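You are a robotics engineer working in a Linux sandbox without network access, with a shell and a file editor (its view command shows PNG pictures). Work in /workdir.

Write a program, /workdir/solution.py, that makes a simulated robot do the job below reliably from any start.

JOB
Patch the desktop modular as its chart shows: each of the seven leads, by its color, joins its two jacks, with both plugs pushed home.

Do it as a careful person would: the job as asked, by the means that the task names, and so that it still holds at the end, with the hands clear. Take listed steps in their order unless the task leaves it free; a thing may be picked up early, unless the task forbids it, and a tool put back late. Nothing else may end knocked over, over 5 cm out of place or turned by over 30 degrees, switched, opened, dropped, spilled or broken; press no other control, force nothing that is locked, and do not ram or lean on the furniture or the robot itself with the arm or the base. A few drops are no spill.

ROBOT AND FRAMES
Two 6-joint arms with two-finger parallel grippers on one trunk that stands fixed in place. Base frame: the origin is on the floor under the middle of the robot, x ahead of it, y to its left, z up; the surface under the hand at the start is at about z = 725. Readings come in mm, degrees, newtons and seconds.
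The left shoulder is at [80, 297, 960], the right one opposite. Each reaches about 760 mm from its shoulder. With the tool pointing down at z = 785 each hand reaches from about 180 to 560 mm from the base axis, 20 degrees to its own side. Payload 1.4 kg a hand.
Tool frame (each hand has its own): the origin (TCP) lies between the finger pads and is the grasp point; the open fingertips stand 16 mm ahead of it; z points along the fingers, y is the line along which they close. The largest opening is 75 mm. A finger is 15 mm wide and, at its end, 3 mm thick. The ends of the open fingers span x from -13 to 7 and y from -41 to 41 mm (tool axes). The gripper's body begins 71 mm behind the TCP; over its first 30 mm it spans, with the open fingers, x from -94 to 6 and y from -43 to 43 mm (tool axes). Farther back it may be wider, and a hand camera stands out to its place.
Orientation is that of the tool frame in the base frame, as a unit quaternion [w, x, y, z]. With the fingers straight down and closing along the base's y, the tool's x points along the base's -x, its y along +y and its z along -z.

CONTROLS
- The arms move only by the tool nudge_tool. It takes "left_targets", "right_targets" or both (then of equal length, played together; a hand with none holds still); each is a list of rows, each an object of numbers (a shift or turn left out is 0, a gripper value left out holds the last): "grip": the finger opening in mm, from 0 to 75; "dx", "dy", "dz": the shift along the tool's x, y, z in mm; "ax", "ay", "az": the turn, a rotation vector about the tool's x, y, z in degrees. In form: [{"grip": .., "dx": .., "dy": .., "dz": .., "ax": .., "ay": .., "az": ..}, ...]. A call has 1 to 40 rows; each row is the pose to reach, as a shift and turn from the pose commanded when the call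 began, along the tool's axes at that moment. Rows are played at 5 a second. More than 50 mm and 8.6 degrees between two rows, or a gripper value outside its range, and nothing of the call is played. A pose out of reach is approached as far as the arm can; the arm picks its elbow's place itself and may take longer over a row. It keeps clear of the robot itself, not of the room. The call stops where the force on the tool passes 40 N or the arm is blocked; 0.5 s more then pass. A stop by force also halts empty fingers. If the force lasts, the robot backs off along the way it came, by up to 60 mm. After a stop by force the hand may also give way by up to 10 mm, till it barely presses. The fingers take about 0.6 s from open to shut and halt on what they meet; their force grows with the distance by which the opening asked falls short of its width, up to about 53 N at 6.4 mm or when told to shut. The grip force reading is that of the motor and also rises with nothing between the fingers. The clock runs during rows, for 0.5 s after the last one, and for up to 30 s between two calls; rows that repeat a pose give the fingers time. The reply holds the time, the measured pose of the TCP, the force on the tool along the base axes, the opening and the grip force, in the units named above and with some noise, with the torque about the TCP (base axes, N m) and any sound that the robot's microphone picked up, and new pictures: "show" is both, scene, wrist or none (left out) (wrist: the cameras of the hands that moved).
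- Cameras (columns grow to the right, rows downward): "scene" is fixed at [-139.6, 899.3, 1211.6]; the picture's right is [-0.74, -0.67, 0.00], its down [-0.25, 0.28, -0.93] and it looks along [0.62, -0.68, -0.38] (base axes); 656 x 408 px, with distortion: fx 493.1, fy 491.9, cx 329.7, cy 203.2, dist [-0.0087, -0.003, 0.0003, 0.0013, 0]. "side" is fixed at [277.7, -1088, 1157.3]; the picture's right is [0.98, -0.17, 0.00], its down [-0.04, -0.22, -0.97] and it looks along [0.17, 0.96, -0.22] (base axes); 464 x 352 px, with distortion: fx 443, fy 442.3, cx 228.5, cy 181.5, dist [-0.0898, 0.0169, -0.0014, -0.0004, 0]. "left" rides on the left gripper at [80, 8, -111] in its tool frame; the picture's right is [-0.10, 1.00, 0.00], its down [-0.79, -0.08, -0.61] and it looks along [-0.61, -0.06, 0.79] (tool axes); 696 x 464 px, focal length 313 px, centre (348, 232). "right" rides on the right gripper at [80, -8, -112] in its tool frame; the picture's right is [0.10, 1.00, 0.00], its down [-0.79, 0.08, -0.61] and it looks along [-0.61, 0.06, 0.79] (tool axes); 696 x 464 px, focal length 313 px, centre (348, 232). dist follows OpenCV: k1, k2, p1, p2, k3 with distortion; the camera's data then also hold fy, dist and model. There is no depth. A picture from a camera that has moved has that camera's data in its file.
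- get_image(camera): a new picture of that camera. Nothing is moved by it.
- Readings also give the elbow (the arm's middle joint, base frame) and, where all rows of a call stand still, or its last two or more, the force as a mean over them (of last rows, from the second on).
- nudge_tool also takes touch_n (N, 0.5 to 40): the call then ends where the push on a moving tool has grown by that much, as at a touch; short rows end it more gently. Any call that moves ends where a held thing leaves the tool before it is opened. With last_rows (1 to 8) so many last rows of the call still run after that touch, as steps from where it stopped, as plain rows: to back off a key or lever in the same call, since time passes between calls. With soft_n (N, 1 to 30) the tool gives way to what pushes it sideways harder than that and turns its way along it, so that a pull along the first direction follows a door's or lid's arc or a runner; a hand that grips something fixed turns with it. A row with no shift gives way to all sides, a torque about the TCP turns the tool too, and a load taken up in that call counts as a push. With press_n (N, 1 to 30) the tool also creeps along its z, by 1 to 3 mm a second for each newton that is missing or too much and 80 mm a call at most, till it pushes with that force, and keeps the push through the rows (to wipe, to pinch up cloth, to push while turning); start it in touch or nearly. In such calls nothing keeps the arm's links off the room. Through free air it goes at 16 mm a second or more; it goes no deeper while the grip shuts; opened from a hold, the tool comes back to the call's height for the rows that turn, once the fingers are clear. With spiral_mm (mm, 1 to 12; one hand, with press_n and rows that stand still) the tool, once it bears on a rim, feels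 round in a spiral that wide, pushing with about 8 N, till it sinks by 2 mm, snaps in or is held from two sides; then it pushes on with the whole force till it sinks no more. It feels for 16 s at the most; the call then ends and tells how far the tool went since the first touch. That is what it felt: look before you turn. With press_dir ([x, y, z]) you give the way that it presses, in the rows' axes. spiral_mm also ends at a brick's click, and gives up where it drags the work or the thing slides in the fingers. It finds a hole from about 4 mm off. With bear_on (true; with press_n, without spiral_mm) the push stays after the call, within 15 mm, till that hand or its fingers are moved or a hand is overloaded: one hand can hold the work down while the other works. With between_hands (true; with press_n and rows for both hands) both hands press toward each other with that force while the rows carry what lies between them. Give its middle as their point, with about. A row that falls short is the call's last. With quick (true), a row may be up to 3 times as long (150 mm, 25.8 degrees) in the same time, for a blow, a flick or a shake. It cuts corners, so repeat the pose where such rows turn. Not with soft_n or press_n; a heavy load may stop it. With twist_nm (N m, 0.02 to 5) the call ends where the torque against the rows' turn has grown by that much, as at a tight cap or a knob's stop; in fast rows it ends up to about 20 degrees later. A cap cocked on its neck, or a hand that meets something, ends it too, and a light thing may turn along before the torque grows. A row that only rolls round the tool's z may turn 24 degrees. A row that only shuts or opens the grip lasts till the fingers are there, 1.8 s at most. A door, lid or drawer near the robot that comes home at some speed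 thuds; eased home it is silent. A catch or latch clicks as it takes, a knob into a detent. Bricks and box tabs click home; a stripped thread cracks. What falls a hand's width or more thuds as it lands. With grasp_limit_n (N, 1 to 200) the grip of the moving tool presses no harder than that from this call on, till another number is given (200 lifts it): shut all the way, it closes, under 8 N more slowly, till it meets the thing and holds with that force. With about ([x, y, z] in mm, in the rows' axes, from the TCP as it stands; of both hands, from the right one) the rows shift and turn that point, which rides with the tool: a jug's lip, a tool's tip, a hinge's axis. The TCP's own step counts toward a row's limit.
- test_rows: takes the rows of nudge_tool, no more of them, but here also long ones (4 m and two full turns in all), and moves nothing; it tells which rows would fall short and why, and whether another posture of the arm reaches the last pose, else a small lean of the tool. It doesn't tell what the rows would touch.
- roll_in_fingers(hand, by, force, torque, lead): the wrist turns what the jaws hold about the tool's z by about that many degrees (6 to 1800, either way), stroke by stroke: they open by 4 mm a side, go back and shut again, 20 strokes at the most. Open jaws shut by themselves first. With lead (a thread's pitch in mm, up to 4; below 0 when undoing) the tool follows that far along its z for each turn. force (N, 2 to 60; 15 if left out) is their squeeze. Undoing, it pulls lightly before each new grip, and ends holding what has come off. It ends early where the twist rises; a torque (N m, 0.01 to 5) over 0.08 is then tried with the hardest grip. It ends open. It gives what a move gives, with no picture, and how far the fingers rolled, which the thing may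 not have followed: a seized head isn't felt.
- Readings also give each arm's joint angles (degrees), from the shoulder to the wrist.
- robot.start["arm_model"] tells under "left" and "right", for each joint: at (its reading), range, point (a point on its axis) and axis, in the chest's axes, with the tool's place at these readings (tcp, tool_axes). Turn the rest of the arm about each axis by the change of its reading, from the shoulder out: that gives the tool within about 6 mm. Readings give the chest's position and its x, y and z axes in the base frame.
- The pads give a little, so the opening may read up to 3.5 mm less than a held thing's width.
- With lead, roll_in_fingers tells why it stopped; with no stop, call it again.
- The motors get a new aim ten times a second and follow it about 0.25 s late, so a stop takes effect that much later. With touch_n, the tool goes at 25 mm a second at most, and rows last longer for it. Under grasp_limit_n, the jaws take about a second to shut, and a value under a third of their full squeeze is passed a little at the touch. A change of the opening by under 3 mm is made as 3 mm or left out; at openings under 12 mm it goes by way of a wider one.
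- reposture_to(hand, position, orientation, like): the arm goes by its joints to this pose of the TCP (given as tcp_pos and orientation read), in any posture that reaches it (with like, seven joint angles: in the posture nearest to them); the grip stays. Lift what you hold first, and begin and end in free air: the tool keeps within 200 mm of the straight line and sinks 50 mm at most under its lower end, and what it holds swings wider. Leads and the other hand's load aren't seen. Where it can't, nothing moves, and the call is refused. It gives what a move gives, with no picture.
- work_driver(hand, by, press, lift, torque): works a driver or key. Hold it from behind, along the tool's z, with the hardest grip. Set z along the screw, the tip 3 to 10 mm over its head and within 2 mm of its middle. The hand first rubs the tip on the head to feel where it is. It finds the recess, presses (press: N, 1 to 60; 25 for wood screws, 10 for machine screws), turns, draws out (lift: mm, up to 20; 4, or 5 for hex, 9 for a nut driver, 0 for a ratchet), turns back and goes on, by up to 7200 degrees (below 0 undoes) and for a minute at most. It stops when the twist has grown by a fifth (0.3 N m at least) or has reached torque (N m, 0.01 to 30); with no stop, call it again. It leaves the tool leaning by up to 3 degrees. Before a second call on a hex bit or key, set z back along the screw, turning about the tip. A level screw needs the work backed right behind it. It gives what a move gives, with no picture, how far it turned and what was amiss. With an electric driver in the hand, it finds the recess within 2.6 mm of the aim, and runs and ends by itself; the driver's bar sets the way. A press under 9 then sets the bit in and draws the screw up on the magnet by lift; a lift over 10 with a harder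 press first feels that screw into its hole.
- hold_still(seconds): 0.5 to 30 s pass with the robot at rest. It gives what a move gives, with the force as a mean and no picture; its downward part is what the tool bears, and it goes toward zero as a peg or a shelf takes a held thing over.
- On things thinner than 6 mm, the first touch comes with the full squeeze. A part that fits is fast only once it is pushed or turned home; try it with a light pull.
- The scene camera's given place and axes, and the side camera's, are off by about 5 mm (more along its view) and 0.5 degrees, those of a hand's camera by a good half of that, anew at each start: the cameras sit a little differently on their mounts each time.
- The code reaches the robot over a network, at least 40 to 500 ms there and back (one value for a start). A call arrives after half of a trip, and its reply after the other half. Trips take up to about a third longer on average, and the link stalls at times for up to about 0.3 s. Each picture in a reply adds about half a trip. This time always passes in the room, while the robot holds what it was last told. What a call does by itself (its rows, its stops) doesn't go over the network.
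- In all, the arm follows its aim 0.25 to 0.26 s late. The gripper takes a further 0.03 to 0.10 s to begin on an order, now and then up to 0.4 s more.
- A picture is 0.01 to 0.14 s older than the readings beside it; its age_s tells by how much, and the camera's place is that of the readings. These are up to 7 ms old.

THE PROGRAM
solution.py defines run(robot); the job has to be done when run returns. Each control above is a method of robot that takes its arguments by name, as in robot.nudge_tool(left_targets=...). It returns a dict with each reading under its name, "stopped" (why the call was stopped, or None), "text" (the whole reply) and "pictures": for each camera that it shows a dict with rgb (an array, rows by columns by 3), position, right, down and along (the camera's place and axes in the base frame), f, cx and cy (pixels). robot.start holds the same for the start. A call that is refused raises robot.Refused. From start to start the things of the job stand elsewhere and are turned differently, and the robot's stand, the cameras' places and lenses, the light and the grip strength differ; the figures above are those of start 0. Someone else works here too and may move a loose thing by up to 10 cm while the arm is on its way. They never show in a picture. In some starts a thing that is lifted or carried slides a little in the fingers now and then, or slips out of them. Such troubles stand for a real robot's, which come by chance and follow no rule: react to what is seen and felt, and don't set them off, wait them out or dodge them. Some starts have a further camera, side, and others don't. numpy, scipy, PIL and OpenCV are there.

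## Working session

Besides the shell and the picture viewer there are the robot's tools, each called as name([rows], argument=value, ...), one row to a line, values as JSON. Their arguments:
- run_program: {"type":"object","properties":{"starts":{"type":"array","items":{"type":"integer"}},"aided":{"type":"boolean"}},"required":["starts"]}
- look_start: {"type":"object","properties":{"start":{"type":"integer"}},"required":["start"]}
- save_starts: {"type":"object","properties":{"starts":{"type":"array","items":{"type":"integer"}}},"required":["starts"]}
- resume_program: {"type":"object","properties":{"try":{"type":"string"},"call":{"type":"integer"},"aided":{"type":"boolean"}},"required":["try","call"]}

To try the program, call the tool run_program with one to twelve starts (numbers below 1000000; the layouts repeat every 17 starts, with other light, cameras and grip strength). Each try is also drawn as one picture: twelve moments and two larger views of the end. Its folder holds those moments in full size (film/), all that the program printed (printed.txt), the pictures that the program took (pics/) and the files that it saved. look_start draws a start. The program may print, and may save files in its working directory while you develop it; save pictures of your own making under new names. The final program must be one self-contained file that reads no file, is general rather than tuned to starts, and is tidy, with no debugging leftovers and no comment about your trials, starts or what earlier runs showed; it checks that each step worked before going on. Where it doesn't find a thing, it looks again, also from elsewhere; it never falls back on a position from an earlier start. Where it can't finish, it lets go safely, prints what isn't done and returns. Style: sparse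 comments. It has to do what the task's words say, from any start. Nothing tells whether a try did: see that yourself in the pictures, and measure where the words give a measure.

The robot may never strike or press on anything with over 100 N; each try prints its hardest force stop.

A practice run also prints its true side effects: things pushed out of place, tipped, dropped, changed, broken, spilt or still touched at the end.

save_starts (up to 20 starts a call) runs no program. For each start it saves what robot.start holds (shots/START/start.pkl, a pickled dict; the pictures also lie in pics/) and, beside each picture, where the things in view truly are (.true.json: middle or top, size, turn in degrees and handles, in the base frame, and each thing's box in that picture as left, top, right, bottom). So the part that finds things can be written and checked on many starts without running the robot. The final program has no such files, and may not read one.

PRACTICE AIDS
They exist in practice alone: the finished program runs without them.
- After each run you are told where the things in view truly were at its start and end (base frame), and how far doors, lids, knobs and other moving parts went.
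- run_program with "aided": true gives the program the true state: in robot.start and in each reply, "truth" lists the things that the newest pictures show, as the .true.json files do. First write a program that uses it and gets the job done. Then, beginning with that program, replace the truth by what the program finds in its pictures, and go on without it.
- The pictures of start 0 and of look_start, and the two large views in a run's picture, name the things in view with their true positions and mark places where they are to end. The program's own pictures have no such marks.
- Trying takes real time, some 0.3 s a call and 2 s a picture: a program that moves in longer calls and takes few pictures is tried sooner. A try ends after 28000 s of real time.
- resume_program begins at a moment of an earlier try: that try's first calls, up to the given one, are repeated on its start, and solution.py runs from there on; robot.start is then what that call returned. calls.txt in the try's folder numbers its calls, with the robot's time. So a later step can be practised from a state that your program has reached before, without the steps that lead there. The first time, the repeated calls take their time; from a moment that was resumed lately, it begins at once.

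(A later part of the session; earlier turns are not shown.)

```bash
cd /workdir && cat src/14_chart.py src/15_plug.py src/20_arm.py
```

```text
def dark_quadrilaterals(view):
    """Corners of wide dark fields on a light ground: top left, top right, bottom right, bottom left."""
    pale = cv2.medianBlur(np.clip(view.rgb.min(axis=2), 0, 255).astype(np.uint8), 5)
    for level in np.arange(0.75, 0.3, -0.05) * np.percentile(pale, 97):
        dark = cv2.morphologyEx((pale < level).astype(np.uint8), cv2.MORPH_OPEN, np.ones((3, 3), np.uint8))
        for contour in cv2.findContours(dark, cv2.RETR_LIST, cv2.CHAIN_APPROX_NONE)[0]:
            hull = cv2.convexHull(contour)
            if not 5000 < cv2.contourArea(hull) < 60000:
                continue
            corners = cv2.approxPolyDP(hull, 0.02 * cv2.arcLength(hull, True), True)[:, 0]
            if len(corners) == 4:
                rays = view.rays(corners)
                order = np.argsort(-np.arctan2(rays[:, 1], rays[:, 0])).reshape(2, 2)
                (top_left, low_left), (top_right, low_right) = (pair[np.argsort(-rays[pair, 2])] for pair in order)
                yield corners[[top_left, top_right, low_right, low_left]].astype(np.float32)


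def chart_dots(view, corners):
    """Hue, saturation and value at each jack of the drawing, relative to the chart's white."""
    size, border = np.array([432, 120]), 12
    warp = cv2.getPerspectiveTransform(corners, np.float32([(0, 0), (1, 0), (1, 1), (0, 1)] * size + border))
    drawing = cv2.warpPerspective(view.rgb, warp, tuple((size + 2 * border).tolist()))
    drawing /= np.percentile(drawing[4 - border:], 70, axis=(0, 1)) + 1
    radius = np.hypot(*np.mgrid[-12:13, -12:13])
    ring, ground = (radius > 4) & (radius < 7.5), (radius > 9.5) & (radius < 12)
    roundness = cv2.filter2D(drawing.max(axis=2), -1, ring / ring.sum() - ground / ground.sum())
    dots = []
    for column, row in (border + size * [0.5, 0.595] - JACKS[:, 1:] * [1.01, 1.3]).astype(int):
        down, right = np.divmod(roundness[row - 5:row + 6, column - 7:column + 8].argmax(), 15)
        dots.append(drawing[row + down - 6:row + down - 3, column + right - 8:column + right - 5].mean(axis=(0, 1)))
    return hsv(np.array(dots))


def read_chart(view):
    """The two jacks of each colour in the chart's drawing of the panel, or None."""
    names = 2 * list(COLOURS) + ["free"] * (len(JACKS) - 2 * len(COLOURS))
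    for corners in dark_quadrilaterals(view):
        hue, saturation, value = chart_dots(view, corners)
        tinted = ramp(saturation, 0.25, 0.45) * ramp(value, 0.25, 0.4)
        doubt = {name: 1 - tinted + off ** 2 for name, off in hue_doubts(hue).items()}
        doubt.update(white=tinted + ramp(value, 0.9, 0.55), free=tinted + ramp(value, 0.55, 0.9))
        doubt = np.array([doubt[name] for name in names])
        slots, jacks = linear_sum_assignment(doubt)
        if doubt[slots, jacks].max() < 0.8:
            return {name: sorted(int(jack) for slot, jack in zip(slots, jacks) if names[slot] == name) for name in COLOURS}
    return None
# A plug's parts along its axis from the collar's face: from, to, radius at either end.
PIN = (0.0, 29.7, 2.9, 2.9)
COLLAR = (-3.0, 0.0, 7.2, 7.2)
BARREL = (-28.0, -3.0, 7.0, 7.0)
CONE = (-40.0, -28.0, 2.8, 4.1)


class Plug:
    """A plug's axis: the middle of its collar's face and the way its pin points."""

    def __init__(self, point, way):
        self.point, self.way = np.array(point, float), unit(np.array(way, float))

    def at(self, distance):
        return self.point + np.multiply.outer(distance, self.way)

    def carried(self, pose):
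        return Plug(pose(self.point), pose.R @ self.way)

    @property
    def yaw(self):
        return np.arctan2(self.way[1], self.way[0])

    def covers(self, eye, rays, *parts):
        """Which rays from the eye meet one of these parts."""
        start, pace = (eye - self.point) @ self.way, rays @ self.way + 1e-9
        off, drift = eye - self.at(start), rays - np.outer(pace, self.way)
        nearest = -(drift @ off) / (drift ** 2).sum(1)
        hit = np.zeros(len(rays), bool)
        for low, high, *radii in parts:
            along = np.clip(start + nearest * pace, low, high)
            gap = np.linalg.norm(off + drift * ((along - start) / pace)[:, None], axis=1)
            hit |= gap < np.interp(along, [low, high], radii)
        return hit

    def outline(self, eye):
        """Points of the contours seen from the eye, their tangents, points inside them, and their groups."""
        toward = eye - self.at((eye - self.point) @ self.way)
        front, side = unit(toward), unit(np.cross(self.way, toward))
        rows = []
        for group, (low, high, *radii), count in (("barrel", BARREL, 12), ("cone", CONE, 5), ("pin", PIN, 8)):
            along = np.linspace(low + 1.5, high - 1.5, count)
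            radius = np.interp(along, [low, high], radii)
            slope = (radii[1] - radii[0]) / (high - low)
            angle = np.arccos(np.clip((radius + slope * ((eye - self.at(along)) @ self.way)) / np.linalg.norm(toward), -1, 1))
            rows += [(group, s, r, sign * a, slope, s) for sign in (1, -1) for s, r, a in zip(along, radius, angle)]
        rows += [("front", BARREL[1], BARREL[3], a, None, BARREL[1] - 3) for a in np.linspace(-1.1, 1.1, 9)]
        rows += [("rear", BARREL[0], BARREL[2], a, None, BARREL[0] + 3) for a in np.linspace(0, 2 * np.pi, 24, False)]
        rows += [("tip", PIN[1], PIN[3] - 0.5, a, None, PIN[1] - 3) for a in np.linspace(0, 2 * np.pi, 12, False)]
        groups, along, radius, angle, slope, inner = map(np.array, zip(*rows))
        out = np.outer(np.cos(angle), front) + np.outer(np.sin(angle), side)
        slope = slope.astype(float)[:, None]
        tangents = np.where(np.isnan(slope), np.cross(self.way, out), self.way + slope * out)
        inside = self.at(inner) + out * (radius * (groups == "front"))[:, None]
        return self.at(along) + out * radius[:, None], tangents, inside, groups


def plug_edges(view, plug, colour, reach):
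    """Where the plug's contours are found in the picture: pixels, normals, groups and how clear each is."""
    eye = view.pose.t
    points, tangents, inside, groups = plug.outline(eye)
    pixels = view.project(points)
    normals = unit(view.project(points + 0.1 * tangents) - pixels + 1e-9)[:, ::-1] * [1, -1]
    normals *= np.sign(((pixels - view.project(inside)) * normals).sum(1))[:, None]
    metal = (groups == "pin") | (groups == "tip")
    outside = view.rays(pixels + 2 * normals)
    hidden = plug.covers(eye, outside, BARREL, CONE) | metal & plug.covers(eye, outside, COLLAR, PIN)
    shown = view.sees(pixels, 3) & (~hidden | (groups == "front"))

    steps = np.arange(-reach - 2.5, reach + 2.6, 0.5)
    profile = sample(view.smooth, pixels[:, None] + steps[:, None] * normals[:, None])
    change = np.linalg.norm(profile[:, 7:-3] - profile[:, 3:-7], axis=2)
    inner, outer = profile[:, :-10], profile[:, 10:]
    gate = likeness(inner, colour, 70) - 0.8 * likeness(outer, colour, 0.95 * inner.max(axis=2) + 1)
    gate = np.where(metal[:, None], 1.0, gate.clip(0))
    steps = steps[5:-5]
    peak = np.pad((change[:, 1:-1] >= change[:, :-2]) & (change[:, 1:-1] > change[:, 2:]), ((0, 0), (1, 1)))
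    score = peak * np.sqrt(change) * gate * np.exp(-0.5 * (steps / reach) ** 2)
    best = score.argmax(1).clip(1, len(steps) - 2)
    a, b, c = (change[np.arange(len(best)), best + k] for k in (-1, 0, 1))
    shift = steps[best] + 0.5 * np.clip((a - c) / (2 * (a - 2 * b + c) - 1e-6), -1, 1)
    clear = ramp(score.max(1), 2, 5) * np.where(metal, 0.6, 1.0) * shown
    return pixels + shift[:, None] * normals, normals, np.where(shown, groups, ""), clear


def fit_plug(views, guess, colour, prior, reaches=(7, 4, 2.5, 2)):
    """The plug that best explains the views, and the share of each contour that was found.

    prior(plug) gives residuals in standard deviations."""
    across = np.linalg.svd(guess.way[None])[2][1:]
    middle = np.mean(BARREL[:2])

    def make(x):
        way = unit(guess.way + x[3:] @ across / 30)
        return Plug(guess.at(middle) + x[:3] - middle * way, way)

    def misses(x):
        plug = make(x)
        return np.concatenate([((view.project(plug.outline(view.pose.t)[0]) - pixels) * normals).sum(1)
                               for view, (pixels, normals, _, _) in zip(views, edges)])

    x = np.zeros(5)
    for reach in reaches:
        edges = [plug_edges(view, make(x), colour, reach) for view in views]
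        clear = np.concatenate([edge[3] for edge in edges])
        miss, pull = misses(x), prior(make(x))
        slopes = np.array([misses(x + step) - miss for step in np.eye(5) * 0.01]).T / 0.01
        pulls = np.array([prior(make(x + step)) - pull for step in np.eye(5) * 0.01]).T / 0.01
        change = np.zeros(5)
        for scale in (1.0, 0.5, 0.3, 0.25):
            trust = clear / np.sqrt(1 + ((miss + slopes @ change) / (scale * reach)) ** 2) / 0.8
            change = np.linalg.lstsq(np.vstack([slopes * trust[:, None], pulls]), -np.r_[miss * trust, pull], rcond=None)[0]
        x = x + change
    groups = np.concatenate([edge[2] for edge in edges])
    found = (clear > 0.3) & (np.abs(misses(x)) < 1.2)
    return make(x), {name: found[groups == name].sum() / max((groups == name).sum(), 3)
                     for name in ("barrel", "cone", "pin", "front", "rear", "tip")}


def lying(guess, level_spread=8.0, pitch_spread=4 * DEG):
    """Prior for a plug that lies on the table or a mat."""
    def prior(plug):
        shift = plug.point - guess.point
        return np.r_[shift[:2] / 25, shift[2] / level_spread, plug.way[2] / pitch_spread, wrap(plug.yaw - guess.yaw) / (25 * DEG)]
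    return prior


def spot_plugs(view, colour, level):
    """Rough places of the plugs of that colour that lie at about that level."""
    ground = cv2.morphologyEx(view.smooth.max(axis=2), cv2.MORPH_OPEN, np.ones((45, 45), np.uint8))
    like = likeness(view.smooth, colour, np.clip(2.1 * ground, 70, 170))
    mask = cv2.morphologyEx((like > 0.5).astype(np.uint8), cv2.MORPH_CLOSE, np.ones((3, 3), np.uint8))
    depth = cv2.GaussianBlur(cv2.distanceTransform(mask, cv2.DIST_L2, 5), (0, 0), 1.0)
    pixels = np.argwhere((depth > 2.5) & (depth >= cv2.dilate(depth, np.ones((9, 9)))))[:, ::-1]
    middles = view.on_level(pixels, level)
    distance = (middles - view.pose.t) @ view.pose.R[:, 2]
    radius = depth[pixels[:, 1], pixels[:, 0]] * distance / view.f
    # Along and across from the barrel's middle, and how much the colour is expected there.
    along, across, weight = np.array([(s, y, 1.0) for s in (-10, -3, 3, 10) for y in (-5, 0, 5)]
                                     + [(s, 0, 1.0) for s in (-18, -22, -26, -31)]
                                     + [(s, 0, -1.0 if COLOURS[colour] else -0.2) for s in (25, 30, 35, 40)]
                                     + [(s, y, -1.0) for s in (-30, -23, 24, 30) for y in (-6, 6)]
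                                     + [(s, y, -0.5) for s in (-10, 0, 10) for y in (-10.5, 10.5)]).T
    ways = np.array([heading(yaw) for yaw in np.arange(0, 360, 6) * DEG])[:, None]
    spots = []
    for middle in middles[(radius > 3.8) & (radius < 12) & (distance < 480)]:
        sides = unit(np.cross(ways, view.pose.t - middle))
        centres = middle + ways * np.arange(-12, 13, 3.0)[:, None]
        places = centres[:, :, None] + (ways * along[:, None] + sides * across[:, None])[:, None]
        score = sample(like, view.project(places).reshape(-1, len(weight), 2), cv2.BORDER_CONSTANT) @ weight
        best = np.unravel_index(score.argmax(), centres.shape[:2])
        if score.max() > 8:
            way = ways[best[0], 0]
            spots.append((score.max(), Plug(centres[best] - np.mean(BARREL[:2]) * way, way)))
    kept = []
    for _, plug in sorted(spots, key=lambda spot: -spot[0]):
        if all(np.linalg.norm(plug.at(-15) - other.at(-15)) > 13 for other in kept):
            kept.append(plug)
    return kept


def convincing(found):
    return found["barrel"] > 0.6 and sum(found.values()) - found["barrel"] > 2.4


def has_colour(view, plug, colour):
    """Whether the shaded parts of the plug, which glare has not changed, are nearest to that colour."""
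    if COLOURS[colour] is None:
        return True
    side = unit(np.cross(plug.way, view.pose.t - plug.point))
    points = plug.at(np.arange(-32, -6, 1.5))[:, None] + np.outer(np.linspace(-6, 6, 13), side)
    colours = sample(view.smooth, view.project(points.reshape(-1, 3)))
    colours = colours[likeness(colours, colour, 0) > 0.5]
    if len(colours) < 20:
        return False
    doubts = hue_doubts(hsv(np.median(colours[np.argsort(colours[:, 1])[:len(colours) // 3]], axis=0))[0])
    return min(doubts, key=doubts.get) == colour
class Trouble(Exception):
    """A step that did not work."""


def tool_axes(yaw, tilt, roll=0.0):
    """Fingers down, leaning by tilt toward the heading yaw."""
    return turn(Z * yaw) @ turn(X * roll) @ turn(-Y * tilt) @ np.diag([-1.0, 1, -1])


class Arm:
    """One arm. Its poses are true ones: the readings corrected by the offsets found from the panel."""

    PLAY = np.array([0.35, 1.4, 1.1, 1.0, 0.8, 0.7]) * DEG
    MARGIN = np.array([5, 5, 12, 3, 5, 3]) * DEG
    STIFFNESS = np.array([100, 100, 100, 18, 18, 18]) * 1000.0

    def __init__(self, robot, side):
        start = robot.start
        self.robot, self.side = robot, side
        self.chain = Chain(start["arm_model"][side], Pose(np.array(start["chest axes"]).T, start["chest position"]))
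        self.offset, self.gains = np.zeros(6), np.ones(3)
        self.note(start)
        self.mount = self.rated_mount = self.reading.inv() @ View(start["pictures"][side]).read
        self.aim, self.usual = None, self.q

    def note(self, reply):
        w, x, y, z = reply[self.side + "_orientation"]
        self.reading = Pose(Rotation.from_quat([x, y, z, w]).as_matrix(), reply[self.side + "_tcp_pos"])
        self.q = self.chain.inverse(self.reading, np.array(reply[self.side + "_joint angles"])[Chain.JOINTS] * DEG)[0]
        self.force = np.array(reply[self.side + "_contact_force"])
        self.width = reply[self.side + "_gripper_width"]
        self.stopped = reply.get("stopped")
        self.reply = reply

    @property
    def pose(self):
        return self.chain.forward(self.q + self.offset)[0]

    def joints_for(self, goal, near=None):
        q, miss = self.chain.inverse(goal, (self.q if near is None else near) + self.offset)
        return q - self.offset, miss

    def slack(self, goal):
        """How far the joints stay from their limits at the goal, below zero if it is out of reach."""
        q, miss = self.joints_for(goal, self.usual)
        room = np.minimum(q - self.chain.limits[:, 0], self.chain.limits[:, 1] - q) - self.MARGIN
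        return room.min() if miss < 0.5 else -1.0

    def look(self):
        reply = self.robot.get_image(camera=self.side)
        view = View(reply["pictures"][self.side], self.gains)
        view.arm = self
        view.q = self.q = self.chain.inverse(view.read @ self.rated_mount.inv(), self.q)[0]
        view.pose = self.pose @ self.mount
        return view

    def anchor(self):
        """Make the commanded pose known again, without going anywhere."""
        goal, self.aim = self.chain.forward(self.q)[0], self.q
        x, y, z, w = Rotation.from_matrix(goal.R).as_quat()
        self.note(self.robot.reposture_to(hand=self.side, position=goal.t.tolist(), orientation=[w, x, y, z]))

    def play(self, aims, grip=None, **options):
        """Command these joint angles row by row."""
        if self.aim is None:
            self.anchor()
        rows, last = [], self.aim
        for aim in aims:
            step = self.chain.forward(last)[0].error_to(self.chain.forward(aim)[0])
            count = int(max(np.linalg.norm(step[:3]) / 45, np.linalg.norm(step[3:]) / (8 * DEG))) + 1
            rows += list(np.linspace(last, aim, count + 1)[1:])
            last = aim
        for first in range(0, len(rows), 40):
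            origin, targets = self.chain.forward(self.aim)[0].inv(), []
            for self.aim in rows[first:first + 40]:
                step = origin @ self.chain.forward(self.aim)[0]
                targets.append(dict(zip(("dx", "dy", "dz", "ax", "ay", "az"), np.r_[step.t, rotvec(step.R) / DEG].tolist())))
            if grip is not None:
                targets[0]["grip"] = float(grip)
            self.note(self.robot.nudge_tool(**{self.side + "_targets": targets}, **options))
            if self.stopped:
                self.aim = self.q if "now the measured one" in self.stopped else None
                return False
        return True

    def route(self, goals, step):
        """Joint angles along straight lines through the goals."""
        path, pose = [self.q], self.pose
        for goal in goals:
            twist = pose.error_to(goal)
            count = int(max(np.linalg.norm(twist[:3]) / step, np.linalg.norm(twist[3:]) / (5 * DEG))) + 1
            for part in np.arange(1, count + 1) / count:
                q, miss = self.joints_for(pose.moved(twist * part), path[-1])
                path.append(q)
            if miss > 3:
                raise Trouble(f"the {self.side} arm cannot reach its goal")
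            pose = goal

    def lead(self, path):
        """Aims that run ahead of a joint path by what friction holds back."""
        return path[1:] + self.PLAY * np.clip(np.diff(path, axis=0) / (0.1 * DEG), -1, 1)

    def move(self, *goals, step=25.0, rest=1, grip=None):
        aims = self.lead(self.route(goals, step))
        if not self.play(list(aims) + [aims[-1]] * rest, grip):
            raise Trouble(f"the {self.side} arm was stopped: {self.stopped}")

    def travel(self, goal, height=870.0, **options):
        """Go to the goal by way of that height."""
        stops = [pose.shifted(Z * (height - pose.t[2])) for pose in (self.pose, goal) if pose.t[2] < height - 5]
        self.move(*stops, goal, step=35, **options)

        if self.aim is None:
            self.anchor()
        self.play([self.aim] * 3, opening)

    def creep(self, goal):
        """One small step to the goal, with each joint led by the lag that it has shown."""
        if self.aim is None:
            self.anchor()
        wanted = self.joints_for(goal)[0]
        error, lag = wanted - self.q, self.aim - self.q
        way = np.sign(error)
        engaged = way * lag > 0.5 * self.PLAY
        ahead = way * np.where(engaged, np.minimum(way * lag, 1.7 * self.PLAY), 0.8 * self.PLAY)
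        moves = np.abs(error) > np.where(engaged, 0.03, 0.15) * DEG
        return self.play([np.where(moves, wanted + ahead, self.q + np.clip(lag, -0.7 * self.PLAY, 0.7 * self.PLAY))] * 2)

    def push(self, goal, way, point, force):
        """Hold the goal while the point, given in the tool's frame, presses that way with this force."""
        q = self.joints_for(goal)[0]
        onward = self.joints_for(goal.shifted(3 * way), q)[0] - q
        wrench = force * np.r_[way, np.cross(goal.R @ point, way)]
        spring = self.chain.forward(q + self.offset)[1].T @ wrench / self.STIFFNESS
        return self.play([q + self.PLAY * np.clip(onward / (0.1 * DEG), -1, 1) + spring] * 2)

    def relax(self):
        if self.aim is not None:
            self.play(np.linspace(self.aim, self.q, 4)[1:])

    def settle(self, goal, point=np.zeros(3), tolerance=1.0, tries=6):
        """Creep until the point, given in the tool's frame, is where the goal puts it."""
        for attempt in range(tries + 1):
            turned = np.linalg.norm(self.pose.error_to(goal)[3:])
            if np.linalg.norm(self.pose(point) - goal(point)) < tolerance and turned < 1.5 * DEG:
                return True
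            if attempt == tries or not self.creep(goal):
                return False


FINGERTIPS = np.array([[5, 39.5, 16], [5, -39.5, 16]])


def find_fingertips(views):
    """Pixels of the open fingers' tips, which stay dark while the ground behind them changes, or None."""
    gray, steps, tips = np.max([view.gray for view in views], axis=0), np.arange(-22, 22.1, 0.25), []
    for centre in views[0].project(FINGERTIPS, views[0].arm.mount):
        patch = sample(gray, centre + np.stack(np.meshgrid(steps, steps), -1))
        dark, light = np.percentile(patch, (4, 60))
        labels, _ = ndimage.label(patch < (dark + light) / 2)
        rows, columns = np.nonzero(labels == np.bincount(labels[-1], minlength=2)[1:].argmax() + 1)
        if light < dark + 25 or not len(rows) or not 0 < rows.min() < 150:
            return None
        tips.append(centre + steps[0] + 0.25 * np.array([columns[rows < rows.min() + 12].mean(), rows.min()]))
    return np.array(tips)


class Survey:
    """The panel's place and the arms' joint offsets, fitted to all views of the panel."""

    def __init__(self, arms):
        self.arms, self.sights, self.tips = arms, [], []
        self.x = np.r_[520.0, 170.0, PANEL_Z, 0.0, np.zeros(12 * len(arms))]
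        self.spread = np.r_[1e3, 1e3, 2.0, 1.0, np.tile(np.r_[
            np.array([1.2, 1.2, 1.2, 2.5, 2.5, 2.5]) * DEG, [2.5] * 3, [0.3 * DEG] * 3], len(arms))]
        self.prior = self.x.copy()

    @staticmethod
    def frame(x):
        return Pose(turn(Z * x[3]), x[:3])

    @property
    def panel(self):
        return self.frame(self.x)

    def own(self, x, arm):
        first = 4 + 12 * self.arms.index(arm)
        return x[first:first + 6], arm.rated_mount.moved(x[first + 6:first + 12])

    def misses(self, x):
        rows = []
        for arm, q, camera in self.sights:
            offset, mount = self.own(x, arm)
            tool, jacobian = arm.chain.forward(q + offset)
            rows.append(np.linalg.solve(jacobian, tool.error_to(self.frame(x) @ camera @ mount.inv())) / (0.25 * DEG))
        rows += [(view.project(FINGERTIPS, self.own(x, view.arm)[1]) - pixels).ravel() / 0.6 for view, pixels in self.tips]
        return np.concatenate(rows + [(x - self.prior) / self.spread])

    def add(self, view, camera):
        self.sights.append((view.arm, view.q, camera))
        self.refit()

    def refit(self):
        self.x = least_squares(self.misses, self.x, x_scale=self.spread.clip(None, 10), max_nfev=12, ftol=1e-4).x
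        for arm in self.arms:
            arm.offset, arm.mount = self.own(self.x, arm)
```

```bash
cd /workdir && cat src/30_job.py src/40_patch.py
```

```text
class Bench:
    """The two arms, and what their cameras tell about the panel, the chart and the loose plugs."""

    def __init__(self, robot):
        self.left, self.right = self.arms = [Arm(robot, "left"), Arm(robot, "right")]
        self.survey = Survey(self.arms)
        self.print, self.active = None, self.right
        self.loose = {colour: [] for colour in COLOURS}
        self.seated = {}

    @property
    def panel(self):
        return self.survey.panel

    @property
    def table(self):
        return self.panel.t[2] - FACE_HALF[1] + 1

    def park(self, arm):
        side = 1 if arm is self.left else -1
        arm.travel(Pose(tool_axes(0, 15 * DEG), [290, side * 440, 960]), 920)

    def use(self, arm):
        if self.active is not arm:
            self.park(self.active)
            self.active = arm
        return arm

    def facing(self, back, across, height, yaw=0.0, tilt=40.0, roll=0.0):
        """A tool pose before the panel, with angles in degrees."""
        return self.panel @ Pose(tool_axes(yaw * DEG, tilt * DEG, roll * DEG), [-back, across, height - self.panel.t[2]])

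    def find_panel(self):
        arm = self.use(self.left)
        for across in (170, 60, 280, 120, 230):
            arm.move(Pose(tool_axes(0, 40 * DEG), [330, across, 930]), step=35, rest=4, grip=0)
            view = arm.look()
            camera, seen = find_jack_grid(view)
            if seen.sum() >= 15:
                break
        else:
            raise Trouble("the synthesizer's panel was not found")
        self.survey.add(view, camera)
        for back, height in ((175, 895), (195, 905), (160, 880), (215, 920)):
            arm.move(self.facing(back, 0, height), rest=4)
            view = arm.look()
            camera, seen = find_jack_grid(view)
            if seen.all():
                break
        else:
            raise Trouble("not all jacks could be seen")
        self.print = PanelPrint(view, camera)
        arm.gains = white_balance(view, camera)
        self.survey.add(view, camera)

    def sight_panel(self, view, search=12.0):
        """The camera's pose in the panel's frame, or None."""
        found = self.print.locate(view, self.panel.inv() @ view.pose, search)
        return found and found[0]

    def calibrate(self, arm, stations):
        views = []
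        for station in stations:
            goal = self.facing(*station)
            if arm.slack(goal) < 0:
                continue
            self.use(arm).move(goal, step=35, rest=4, grip=75)
            view = arm.look()
            views.append(view)
            known = sum(sight[0] is arm for sight in self.survey.sights)
            guess = self.panel.inv() @ view.pose if known else find_jack_grid(view)[0]
            if guess is None:
                continue
            found = [self.print.locate(view, guess.shifted(Y * PITCH * shift)) for shift in (0, 1, -1)]
            if any(found):
                camera = max(filter(None, found), key=lambda match: match[1])[0]
                self.survey.add(view, camera)
                if not known:
                    arm.gains = white_balance(view, camera)
        if sum(sight[0] is arm for sight in self.survey.sights) < 3:
            raise Trouble(f"the {arm.side} hand's camera did not make out the panel")
        tips = find_fingertips(views)
        if tips is not None:
            self.survey.tips.append((views[0], tips))
            self.survey.refit()
        log('calibrated', arm.side, len(self.survey.sights), tips is not None, self.survey.x[:3], self.survey.x[3] / DEG, arm.offset / DEG, arm.mount.t - arm.rated_mount.t)  #D

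    def find_chart(self):
        arm, readings = self.use(self.left), []
        for back, across, height, yaw in ((30, 30, 1010, 0), (10, 0, 1025, 0), (30, 120, 1020, 0), (30, -60, 1020, 0),
                                          (60, 60, 1020, 20), (60, 60, 1020, -20), (100, 0, 1040, 0)):
            goal = self.facing(back, across, height, yaw, 65)
            if arm.slack(goal) > 0:
                arm.travel(goal, 990, rest=3, grip=0)
                reading = read_chart(arm.look())
                if reading and reading in readings:
                    arm.move(self.facing(140, across, 990, 0, 20), step=35)
                    return {jack: colour for colour, jacks in reading.items() for jack in jacks}
                readings.append(reading)
        raise Trouble("the chart could not be read")

    def prepare(self):
        """Find the panel, calibrate both arms on it and read the chart."""
        self.find_panel()
        self.calibrate(self.left, [(170, 170, 900, -25, 35), (100, 190, 860, 0, 25, 15), (90, 60, 850, 10, 45),
                                   (90, -120, 850, 0, 30, -15), (170, -150, 900, 20, 35)])
        chart = self.find_chart()
        self.look_for(COLOURS, [self.panel([-115, across, 0]) for across in (350, 170)])
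        self.calibrate(self.right, [(200, -200, 910, 20, 40), (190, -330, 900, 40, 35), (130, -230, 860, 0, 30, 15),
                                    (110, -170, 860, 20, 45), (160, -120, 890, 0, 25, -15), (220, -60, 920, 10, 40)])
        self.look_for(COLOURS, [self.panel([-115, -310, 0])])
        return chart

    def look_down(self, place, shift=0.0):
        """A view of the table round that place, or None if no arm reaches over it."""
        x, y, _ = self.panel.inv()(place)
        arms = sorted(self.arms, key=lambda arm: abs(place[1] - arm.chain.points[0, 1]) - 200 * (arm is self.active))
        for back, tilt in ((25, 5), (60, 15), (110, 25)):
            goal = self.facing(max(back - x, 70), y + shift, 885, 0, tilt)
            for arm in arms:
                if arm.slack(goal) > 0:
                    self.use(arm).travel(goal, rest=3, grip=GRIP_OPEN)
                    return arm.look()
        return None

    def plugs_in(self, view, colour):
        """The loose plugs of that colour in the view."""
        taken = [view.project(self.panel(JACKS[jack] - X * (HOME_GAP + 15))) for jack in self.seated]
        plugs = []
        for guess in spot_plugs(view, colour, self.table + 15):
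            if any(np.linalg.norm(view.project(guess.at(-15)) - pixel) < 12 for pixel in taken):
                continue
            plug, found = fit_plug([view], guess, colour, lying(guess))
            log('   cand', view.n, colour, self.panel.inv()(plug.point), round(plug.yaw / DEG), Q(found))  #D
            if convincing(found) and all(np.linalg.norm(plug.at(-15) - other.at(-15)) > 10 for other in plugs):
                plug.view = view
                plugs.append(plug)
        return plugs

    def look_for(self, colours, places, shift=0.0):
        """Look at these places, and note the loose plugs of these colours."""
        for place in places:
            view = self.look_down(place, shift)
            for colour in colours if view else ():
                plugs = self.plugs_in(view, colour)
                self.loose[colour] = plugs + [old for old in self.loose[colour]
                                              if all(np.linalg.norm(old.at(-15) - new.at(-15)) > 22 for new in plugs)]

    def find_plugs(self, colour):
        """Look afresh for the loose plugs of that colour: where they were, then all over the table."""
        wanted = 2 - list(self.seated.values()).count(colour)
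        known, self.loose[colour] = [plug.at(-15) for plug in self.loose[colour]], []
        middle = np.mean(known, axis=0) if known else self.panel.t
        table = [self.panel([-back, across, 0]) for back in (110, 240) for across in np.arange(-450, 451, 150)]
        table.sort(key=lambda place: np.linalg.norm(place - middle))
        for place, shift in [(place, shift) for shift in (0, 45) for place in known] + [(place, 0) for place in table]:
            self.look_for([colour], [place], shift)
            if len(self.loose[colour]) >= wanted:
                break
        if not self.loose[colour]:
            raise Trouble(f"no loose {colour} plug was found")
        return self.loose[colour]
GRIP_OPEN = 26.0
GRIP_TILT = 36 * DEG
HOME_GAP = 10.5
HELD_AT = -20.0
LOWEST_FINGER_POINT = np.array([5.0, 0, 16])


def grasp_pose(plug, tilt=GRIP_TILT):
    """The tool pose that takes a lying plug by its barrel, with the fingertips just at the ground."""
    axes = tool_axes(plug.yaw, np.clip(tilt + np.arcsin(plug.way[2]), 0, 40 * DEG))
    return Pose(axes, plug.at(-22) - Z * 6.5 - axes @ LOWEST_FINGER_POINT)


class Patcher(Bench):
    """Moves plugs from the table into jacks."""

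    def roll_for(self, jack):
        """The lean that keeps the fingers off the plugs in the row above."""
        sides = [JACKS[other, 1] - JACKS[jack, 1] for other in self.seated if JACKS[other, 2] > JACKS[jack, 2]]
        return sum(np.sign(side) * (42 - abs(side)) * DEG for side in sides if abs(side) < PITCH)

    def aimed(self, panel, jack, held, depth):
        """The tool pose that has the held plug's tip that deep in the jack."""
        side = unit(Y - held.way * held.way[1])
        axes = panel.R @ turn(X * self.roll_for(jack)) @ np.array([held.way, side, np.cross(held.way, side)])
        return Pose(axes, panel(JACKS[jack] + X * depth) - axes @ held.at(PIN[1]))

    def reach_of_jack(self, arm, jack):
        plug = Plug([0, 0, 0], X)
        held = plug.carried(grasp_pose(plug).inv())
        return min(arm.slack(self.aimed(self.panel, jack, held, 35)), arm.slack(self.aimed(self.panel, jack, held, -25).shifted(Z * 80)))

    @staticmethod
    def reach_of_plug(arm, plug, tilt=GRIP_TILT):
        return min(arm.slack(grasp_pose(plug, tilt).shifted(Z * height)) for height in (0, 110))

    def see_held(self, arm, colour, held, view):
        """The plug's place in the fingers, in the tool's frame."""
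        if not 9 < arm.width < 16:
            raise Trouble(f"the {colour} plug is not in the fingers")
        guess = held.carried(arm.pose)
        plug, found = fit_plug([view], guess, colour,
                               lambda plug: np.r_[(plug.at(HELD_AT) - guess.at(HELD_AT)) / 1.0, (plug.way - guess.way) / (1.5 * DEG)])
        seen = plug.carried(arm.pose.inv())
        log('  held', view.n, arm.width, 'pred', held.at(HELD_AT), held.at(30), 'seen', seen.at(HELD_AT), seen.at(30), Q(found))  #D
        return seen

    def pick(self, arm, colour, plug, tilt=GRIP_TILT):
        """Grasp and lift the plug; returns its place in the tool's frame."""
        self.use(arm).travel(grasp_pose(plug, tilt).shifted(Z * 50), 850, rest=3, grip=GRIP_OPEN)
        view = arm.look()
        guess, _ = fit_plug([plug.view, view], plug, colour, lying(plug, 8, 6 * DEG), (14, 8, 4, 2.5, 2))
        plug, found = fit_plug([view], guess, colour, lying(guess, 1.5, 2 * DEG))
        log(' hover', view.n, colour, self.panel.inv()(plug.point), 'yaw', round(plug.yaw / DEG, 1), 'pitch', round(plug.way[2] / DEG, 1), Q(found))  #D
        if not convincing(found):
            raise Trouble(f"the {colour} plug is not where it was seen")
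        grasp = grasp_pose(plug, tilt)
        arm.move(grasp.shifted(Z * 16), step=12)
        arm.creep(grasp.shifted(Z * 11))
        arm.settle(grasp.shifted(Z * 6), tolerance=1.5, tries=4)
        log('  above', arm.pose.error_to(grasp)[:3], arm.force)  #D
        for height in (3, 0, -0.5):
            arm.creep(grasp.shifted(Z * height))
            if arm.pose.t[2] < grasp.t[2] + 1:
                break
        log('  down', arm.pose.error_to(grasp)[:3], arm.force)  #D
        arm.set_grip(0)
        log('  closed', arm.width, arm.pose.error_to(grasp)[:3], arm.force)  #D
        held = plug.carried(arm.pose.inv())
        held = Plug(held.point * [1, 0, 1], held.way * [1, 0, 1])
        self.see_held(arm, colour, held, arm.look())  #D
        if not 9 < arm.width < 16:
            raise Trouble(f"the fingers missed the {colour} plug")
        arm.move(arm.pose.shifted(Z * 30), step=10, rest=0)
        return held

    def insert(self, arm, colour, held, jack):
        """Carry the held plug to the jack and push it in."""
        panel = self.panel
        start, above = arm.pose, self.aimed(panel, jack, held, -35)
        above = above.shifted(Z * (860 - above.t[2]))
        onward = start.moved(start.error_to(above) * 0.2)
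        arm.move(onward.shifted(Z * (860 - onward.t[2])), above, self.aimed(panel, jack, held, -24), step=20, rest=2)
        for miss in ((0, 0), (0, 0), (0, 2), (0, -2), (2, 0), (-2, 0), (2, 3), (-2, 3), (2, -3), (-2, -3)):
            for depth in (-20, -16, -13):
                arm.creep(self.aimed(panel, jack, held, depth))
            view = arm.look()
            seen = self.see_held(arm, colour, held, view)
            camera = self.sight_panel(view)
            if camera:
                panel = view.pose @ camera.inv()
            log('  local', bool(camera), panel(JACKS[jack]) - self.panel(JACKS[jack]))  #D
            held = Plug((held.point + seen.point) / 2, held.way + seen.way)
            if self.push_home(arm, panel.shifted(panel.R @ np.r_[0, miss]), jack, held):
                self.see_held(arm, colour, held, arm.look())  #D
                return
            arm.move(self.aimed(panel, jack, held, -24), step=6)
        raise Trouble(f"the {colour} plug did not go into its jack")

    def push_home(self, arm, panel, jack, held):
        def tip():
            return panel.inv()(arm.pose(held.at(PIN[1]))) - JACKS[jack]

        for depth in (-10, -7.5, -5, -2.5, 0, 2.5):
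            arm.creep(self.aimed(panel, jack, held, depth))
            if depth in (-5, -2.5) and np.linalg.norm(tip()[1:]) > 1.2:
                arm.creep(self.aimed(panel, jack, held, depth))
            log('   creep', depth, tip(), arm.force)  #D
        force = 3.0
        for _ in range(30):
            depth = tip()[0]
            if force > (20 if depth > 4 else 8):
                break
            if not arm.push(self.aimed(panel, jack, held, depth + 3 - 0.15 * force), panel.R[:, 0], held.at(HELD_AT), force):
                break
            log('   push', force, tip(), arm.force)  #D
            force += 3 * (tip()[0] < depth + 1.2)
        arm.relax()
        log('  relaxed', tip(), arm.force)  #D
        return tip()[0] > 8

    def release(self, arm, jack):
        arm.set_grip(GRIP_OPEN - 4)
        pose, ahead = arm.pose, self.panel.R[:, 0]
        up = self.panel.R @ turn(X * self.roll_for(jack))[:, 2]
        arm.move(pose.shifted(20 * up - 14 * ahead), pose.shifted(70 * up - 35 * ahead), step=12, rest=3)

    def gap(self, view, colour, jack):
        """How far that plug's collar stands from the panel, or None if it is not made out."""
        fits = [fit_plug([view], Plug(JACKS[jack] - X * gap, X), colour,
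                         lambda plug: np.r_[(plug.point[0] + gap) / 10, (plug.at(10) - JACKS[jack])[1:] / 0.7, plug.way[1:] / 0.03])
                for gap in (HOME_GAP, HOME_GAP + 6, HOME_GAP + 12)]
        plug, found = max(fits, key=lambda fit: sum(fit[1][part] for part in ("barrel", "front", "rear", "cone")))
        log(' GAP', view.n, colour, jack, plug.point - JACKS[jack], Q(found))  #D
        return -plug.point[0] if convincing(found) else None

    def panel_view(self, arm):
        """A new view with its pose in the panel's frame."""
        view = arm.look()
        view.pose = self.sight_panel(view) or self.panel.inv() @ view.pose
        return view

    def lay_down(self, arm, pose):
        """Lower the fingers from above that pose until they meet the ground, and let go."""
        arm.move(pose.shifted(Z * 24), step=15)
        for height in range(20, -5, -4):
            arm.creep(pose.shifted(Z * height))
            log('   lay', height, arm.pose.error_to(pose)[:3], arm.force)  #D
            if arm.pose.t[2] > pose.t[2] + height + 4.5:
                break
        arm.relax()
        arm.set_grip(GRIP_OPEN)
        arm.move(arm.pose.shifted(Z * 60), step=15)

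    def free_place(self, giver, taker, plug):
        """A clear spot near the plug that both arms reach well, as the plug would lie there."""
        view = self.look_down(np.array([self.panel.t[0] - 190, 0, 0]))
        views = [view, self.look_down(np.array([self.panel.t[0] - 270, 0, 0]))]
        footprint = np.array([(x, y, 0) for x in np.arange(-60, 41, 2.5) for y in np.arange(-30, 31, 2.5)])
        options = []
        for back in range(90, 280, 15):
            for y in range(-180, 181, 20):
                place = Plug([self.panel.t[0] - back, y, self.table + 7], X)
                for view in filter(None, views):
                    pixels = view.project(place.point + footprint)
                    if view.sees(pixels).all() and self.panel.inv()(place.point)[0] < -80:
                        colours = sample(view.smooth, pixels)
                        shades = colours / (colours.sum(1, keepdims=True) + 30)
                        clutter = np.percentile(np.linalg.norm(shades - np.median(shades, axis=0), axis=1), 98)
                        options.append((clutter * 20 + np.linalg.norm(place.point - plug.point) / 300, clutter, place))
        for _, clutter, place in sorted(options, key=lambda option: option[0]):
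            turned = [Plug(place.point, heading(yaw * DEG)) for yaw in (-40, 0, 40)]
            if self.reach_of_plug(giver, place) > 0 and all(self.reach_of_plug(taker, other) > 8 * DEG for other in turned):
                log(' place', place.point, self.panel.inv()(place.point), clutter)  #D
                return place
        raise Trouble("there is no free spot that both arms reach")

    def relay(self, colour, plug, taker):
        """Lay the plug where the taker can grasp it."""
        ways = [(arm, tilt * DEG) for tilt in (36, 20, 5) for arm in self.arms if self.reach_of_plug(arm, plug, tilt * DEG) > 0]
        if not ways:
            raise Trouble(f"no arm reaches the {colour} plug")
        arm, tilt = ways[0]
        place = self.free_place(arm, taker, plug)
        self.pick(arm, colour, plug, tilt)
        goal = grasp_pose(place, tilt)
        arm.travel(goal.shifted(Z * 60), 830)
        self.lay_down(arm, goal)
        place.view = None
        self.loose[colour] = [place] + [other for other in self.loose[colour] if other is not plug]

    def patch(self, colour, jacks):
        """Put one loose plug of that colour into one of these jacks, or bring it nearer to that."""
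        plugs = self.find_plugs(colour)
        plug = min(plugs, key=lambda plug: abs(self.panel.inv()(plug.point)[1] - JACKS[jacks, 1].mean()))
        spans = {jack: max(np.linalg.norm(self.panel(JACKS[jack])[:2] - other.point[:2]) for other in plugs) for jack in jacks}
        jack = max(jacks, key=lambda jack: spans[jack] if spans[jack] < 290 else -spans[jack])
        reach = {arm: min(self.reach_of_jack(arm, jack), self.reach_of_plug(arm, plug)) for arm in self.arms}
        arm = max(self.arms, key=lambda arm: min(reach[arm], 20 * DEG) + 5 * DEG * (arm is self.active and reach[arm] > 0))
        log('PATCH', round(arm.reply.get('clock', 0)), colour, jack, arm.side, self.panel.inv()(plug.point), round(plug.yaw / DEG), [round(r / DEG) for r in reach.values()], 'roll', round(self.roll_for(jack) / DEG))  #D
        if reach[arm] <= 0:
            self.relay(colour, plug, max(self.arms, key=lambda arm: self.reach_of_jack(arm, jack)))
            return
        held = self.pick(arm, colour, plug)
        self.insert(arm, colour, held, jack)
        self.loose[colour] = [other for other in plugs if other is not plug] or [plug]
        self.release(arm, jack)
        self.seated[jack] = colour
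        self.gap(self.panel_view(arm), colour, jack)

    def recover(self):
        arm = self.active
        arm.relax()
        if 9 < arm.width < 16:
            self.lay_down(arm, self.facing(170, self.panel.inv()(arm.pose.t)[1], self.table + 16, 0, 36))
        arm.set_grip(GRIP_OPEN)
        arm.move(arm.pose.shifted(Z * max(10, 860 - arm.pose.t[2])), step=15)

    def next_lead(self, chart):
        """The colour to do next and its jacks that may be filled now."""
        def walls_in(jack):
            above = set(self.seated) | {jack}
            return any(lower not in self.seated and {lower - 9, lower - 8} <= above for lower in chart if 9 <= lower < 17)

        def urgency(colour):
            places = [abs(self.panel.inv()(plug.point)[1]) for plug in self.loose[colour]]
            return any(map(walls_in, jacks[colour])), colour not in self.seated.values(), min(places, default=500)

        jacks = {}
        for jack, colour in chart.items():
            if jack not in self.seated:
                jacks.setdefault(colour, []).append(jack)
        colour = min((colour for colour in jacks if not all(map(walls_in, jacks[colour]))), key=urgency, default=next(iter(jacks)))
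        return colour, [jack for jack in jacks[colour] if not walls_in(jack)] or jacks[colour]
```

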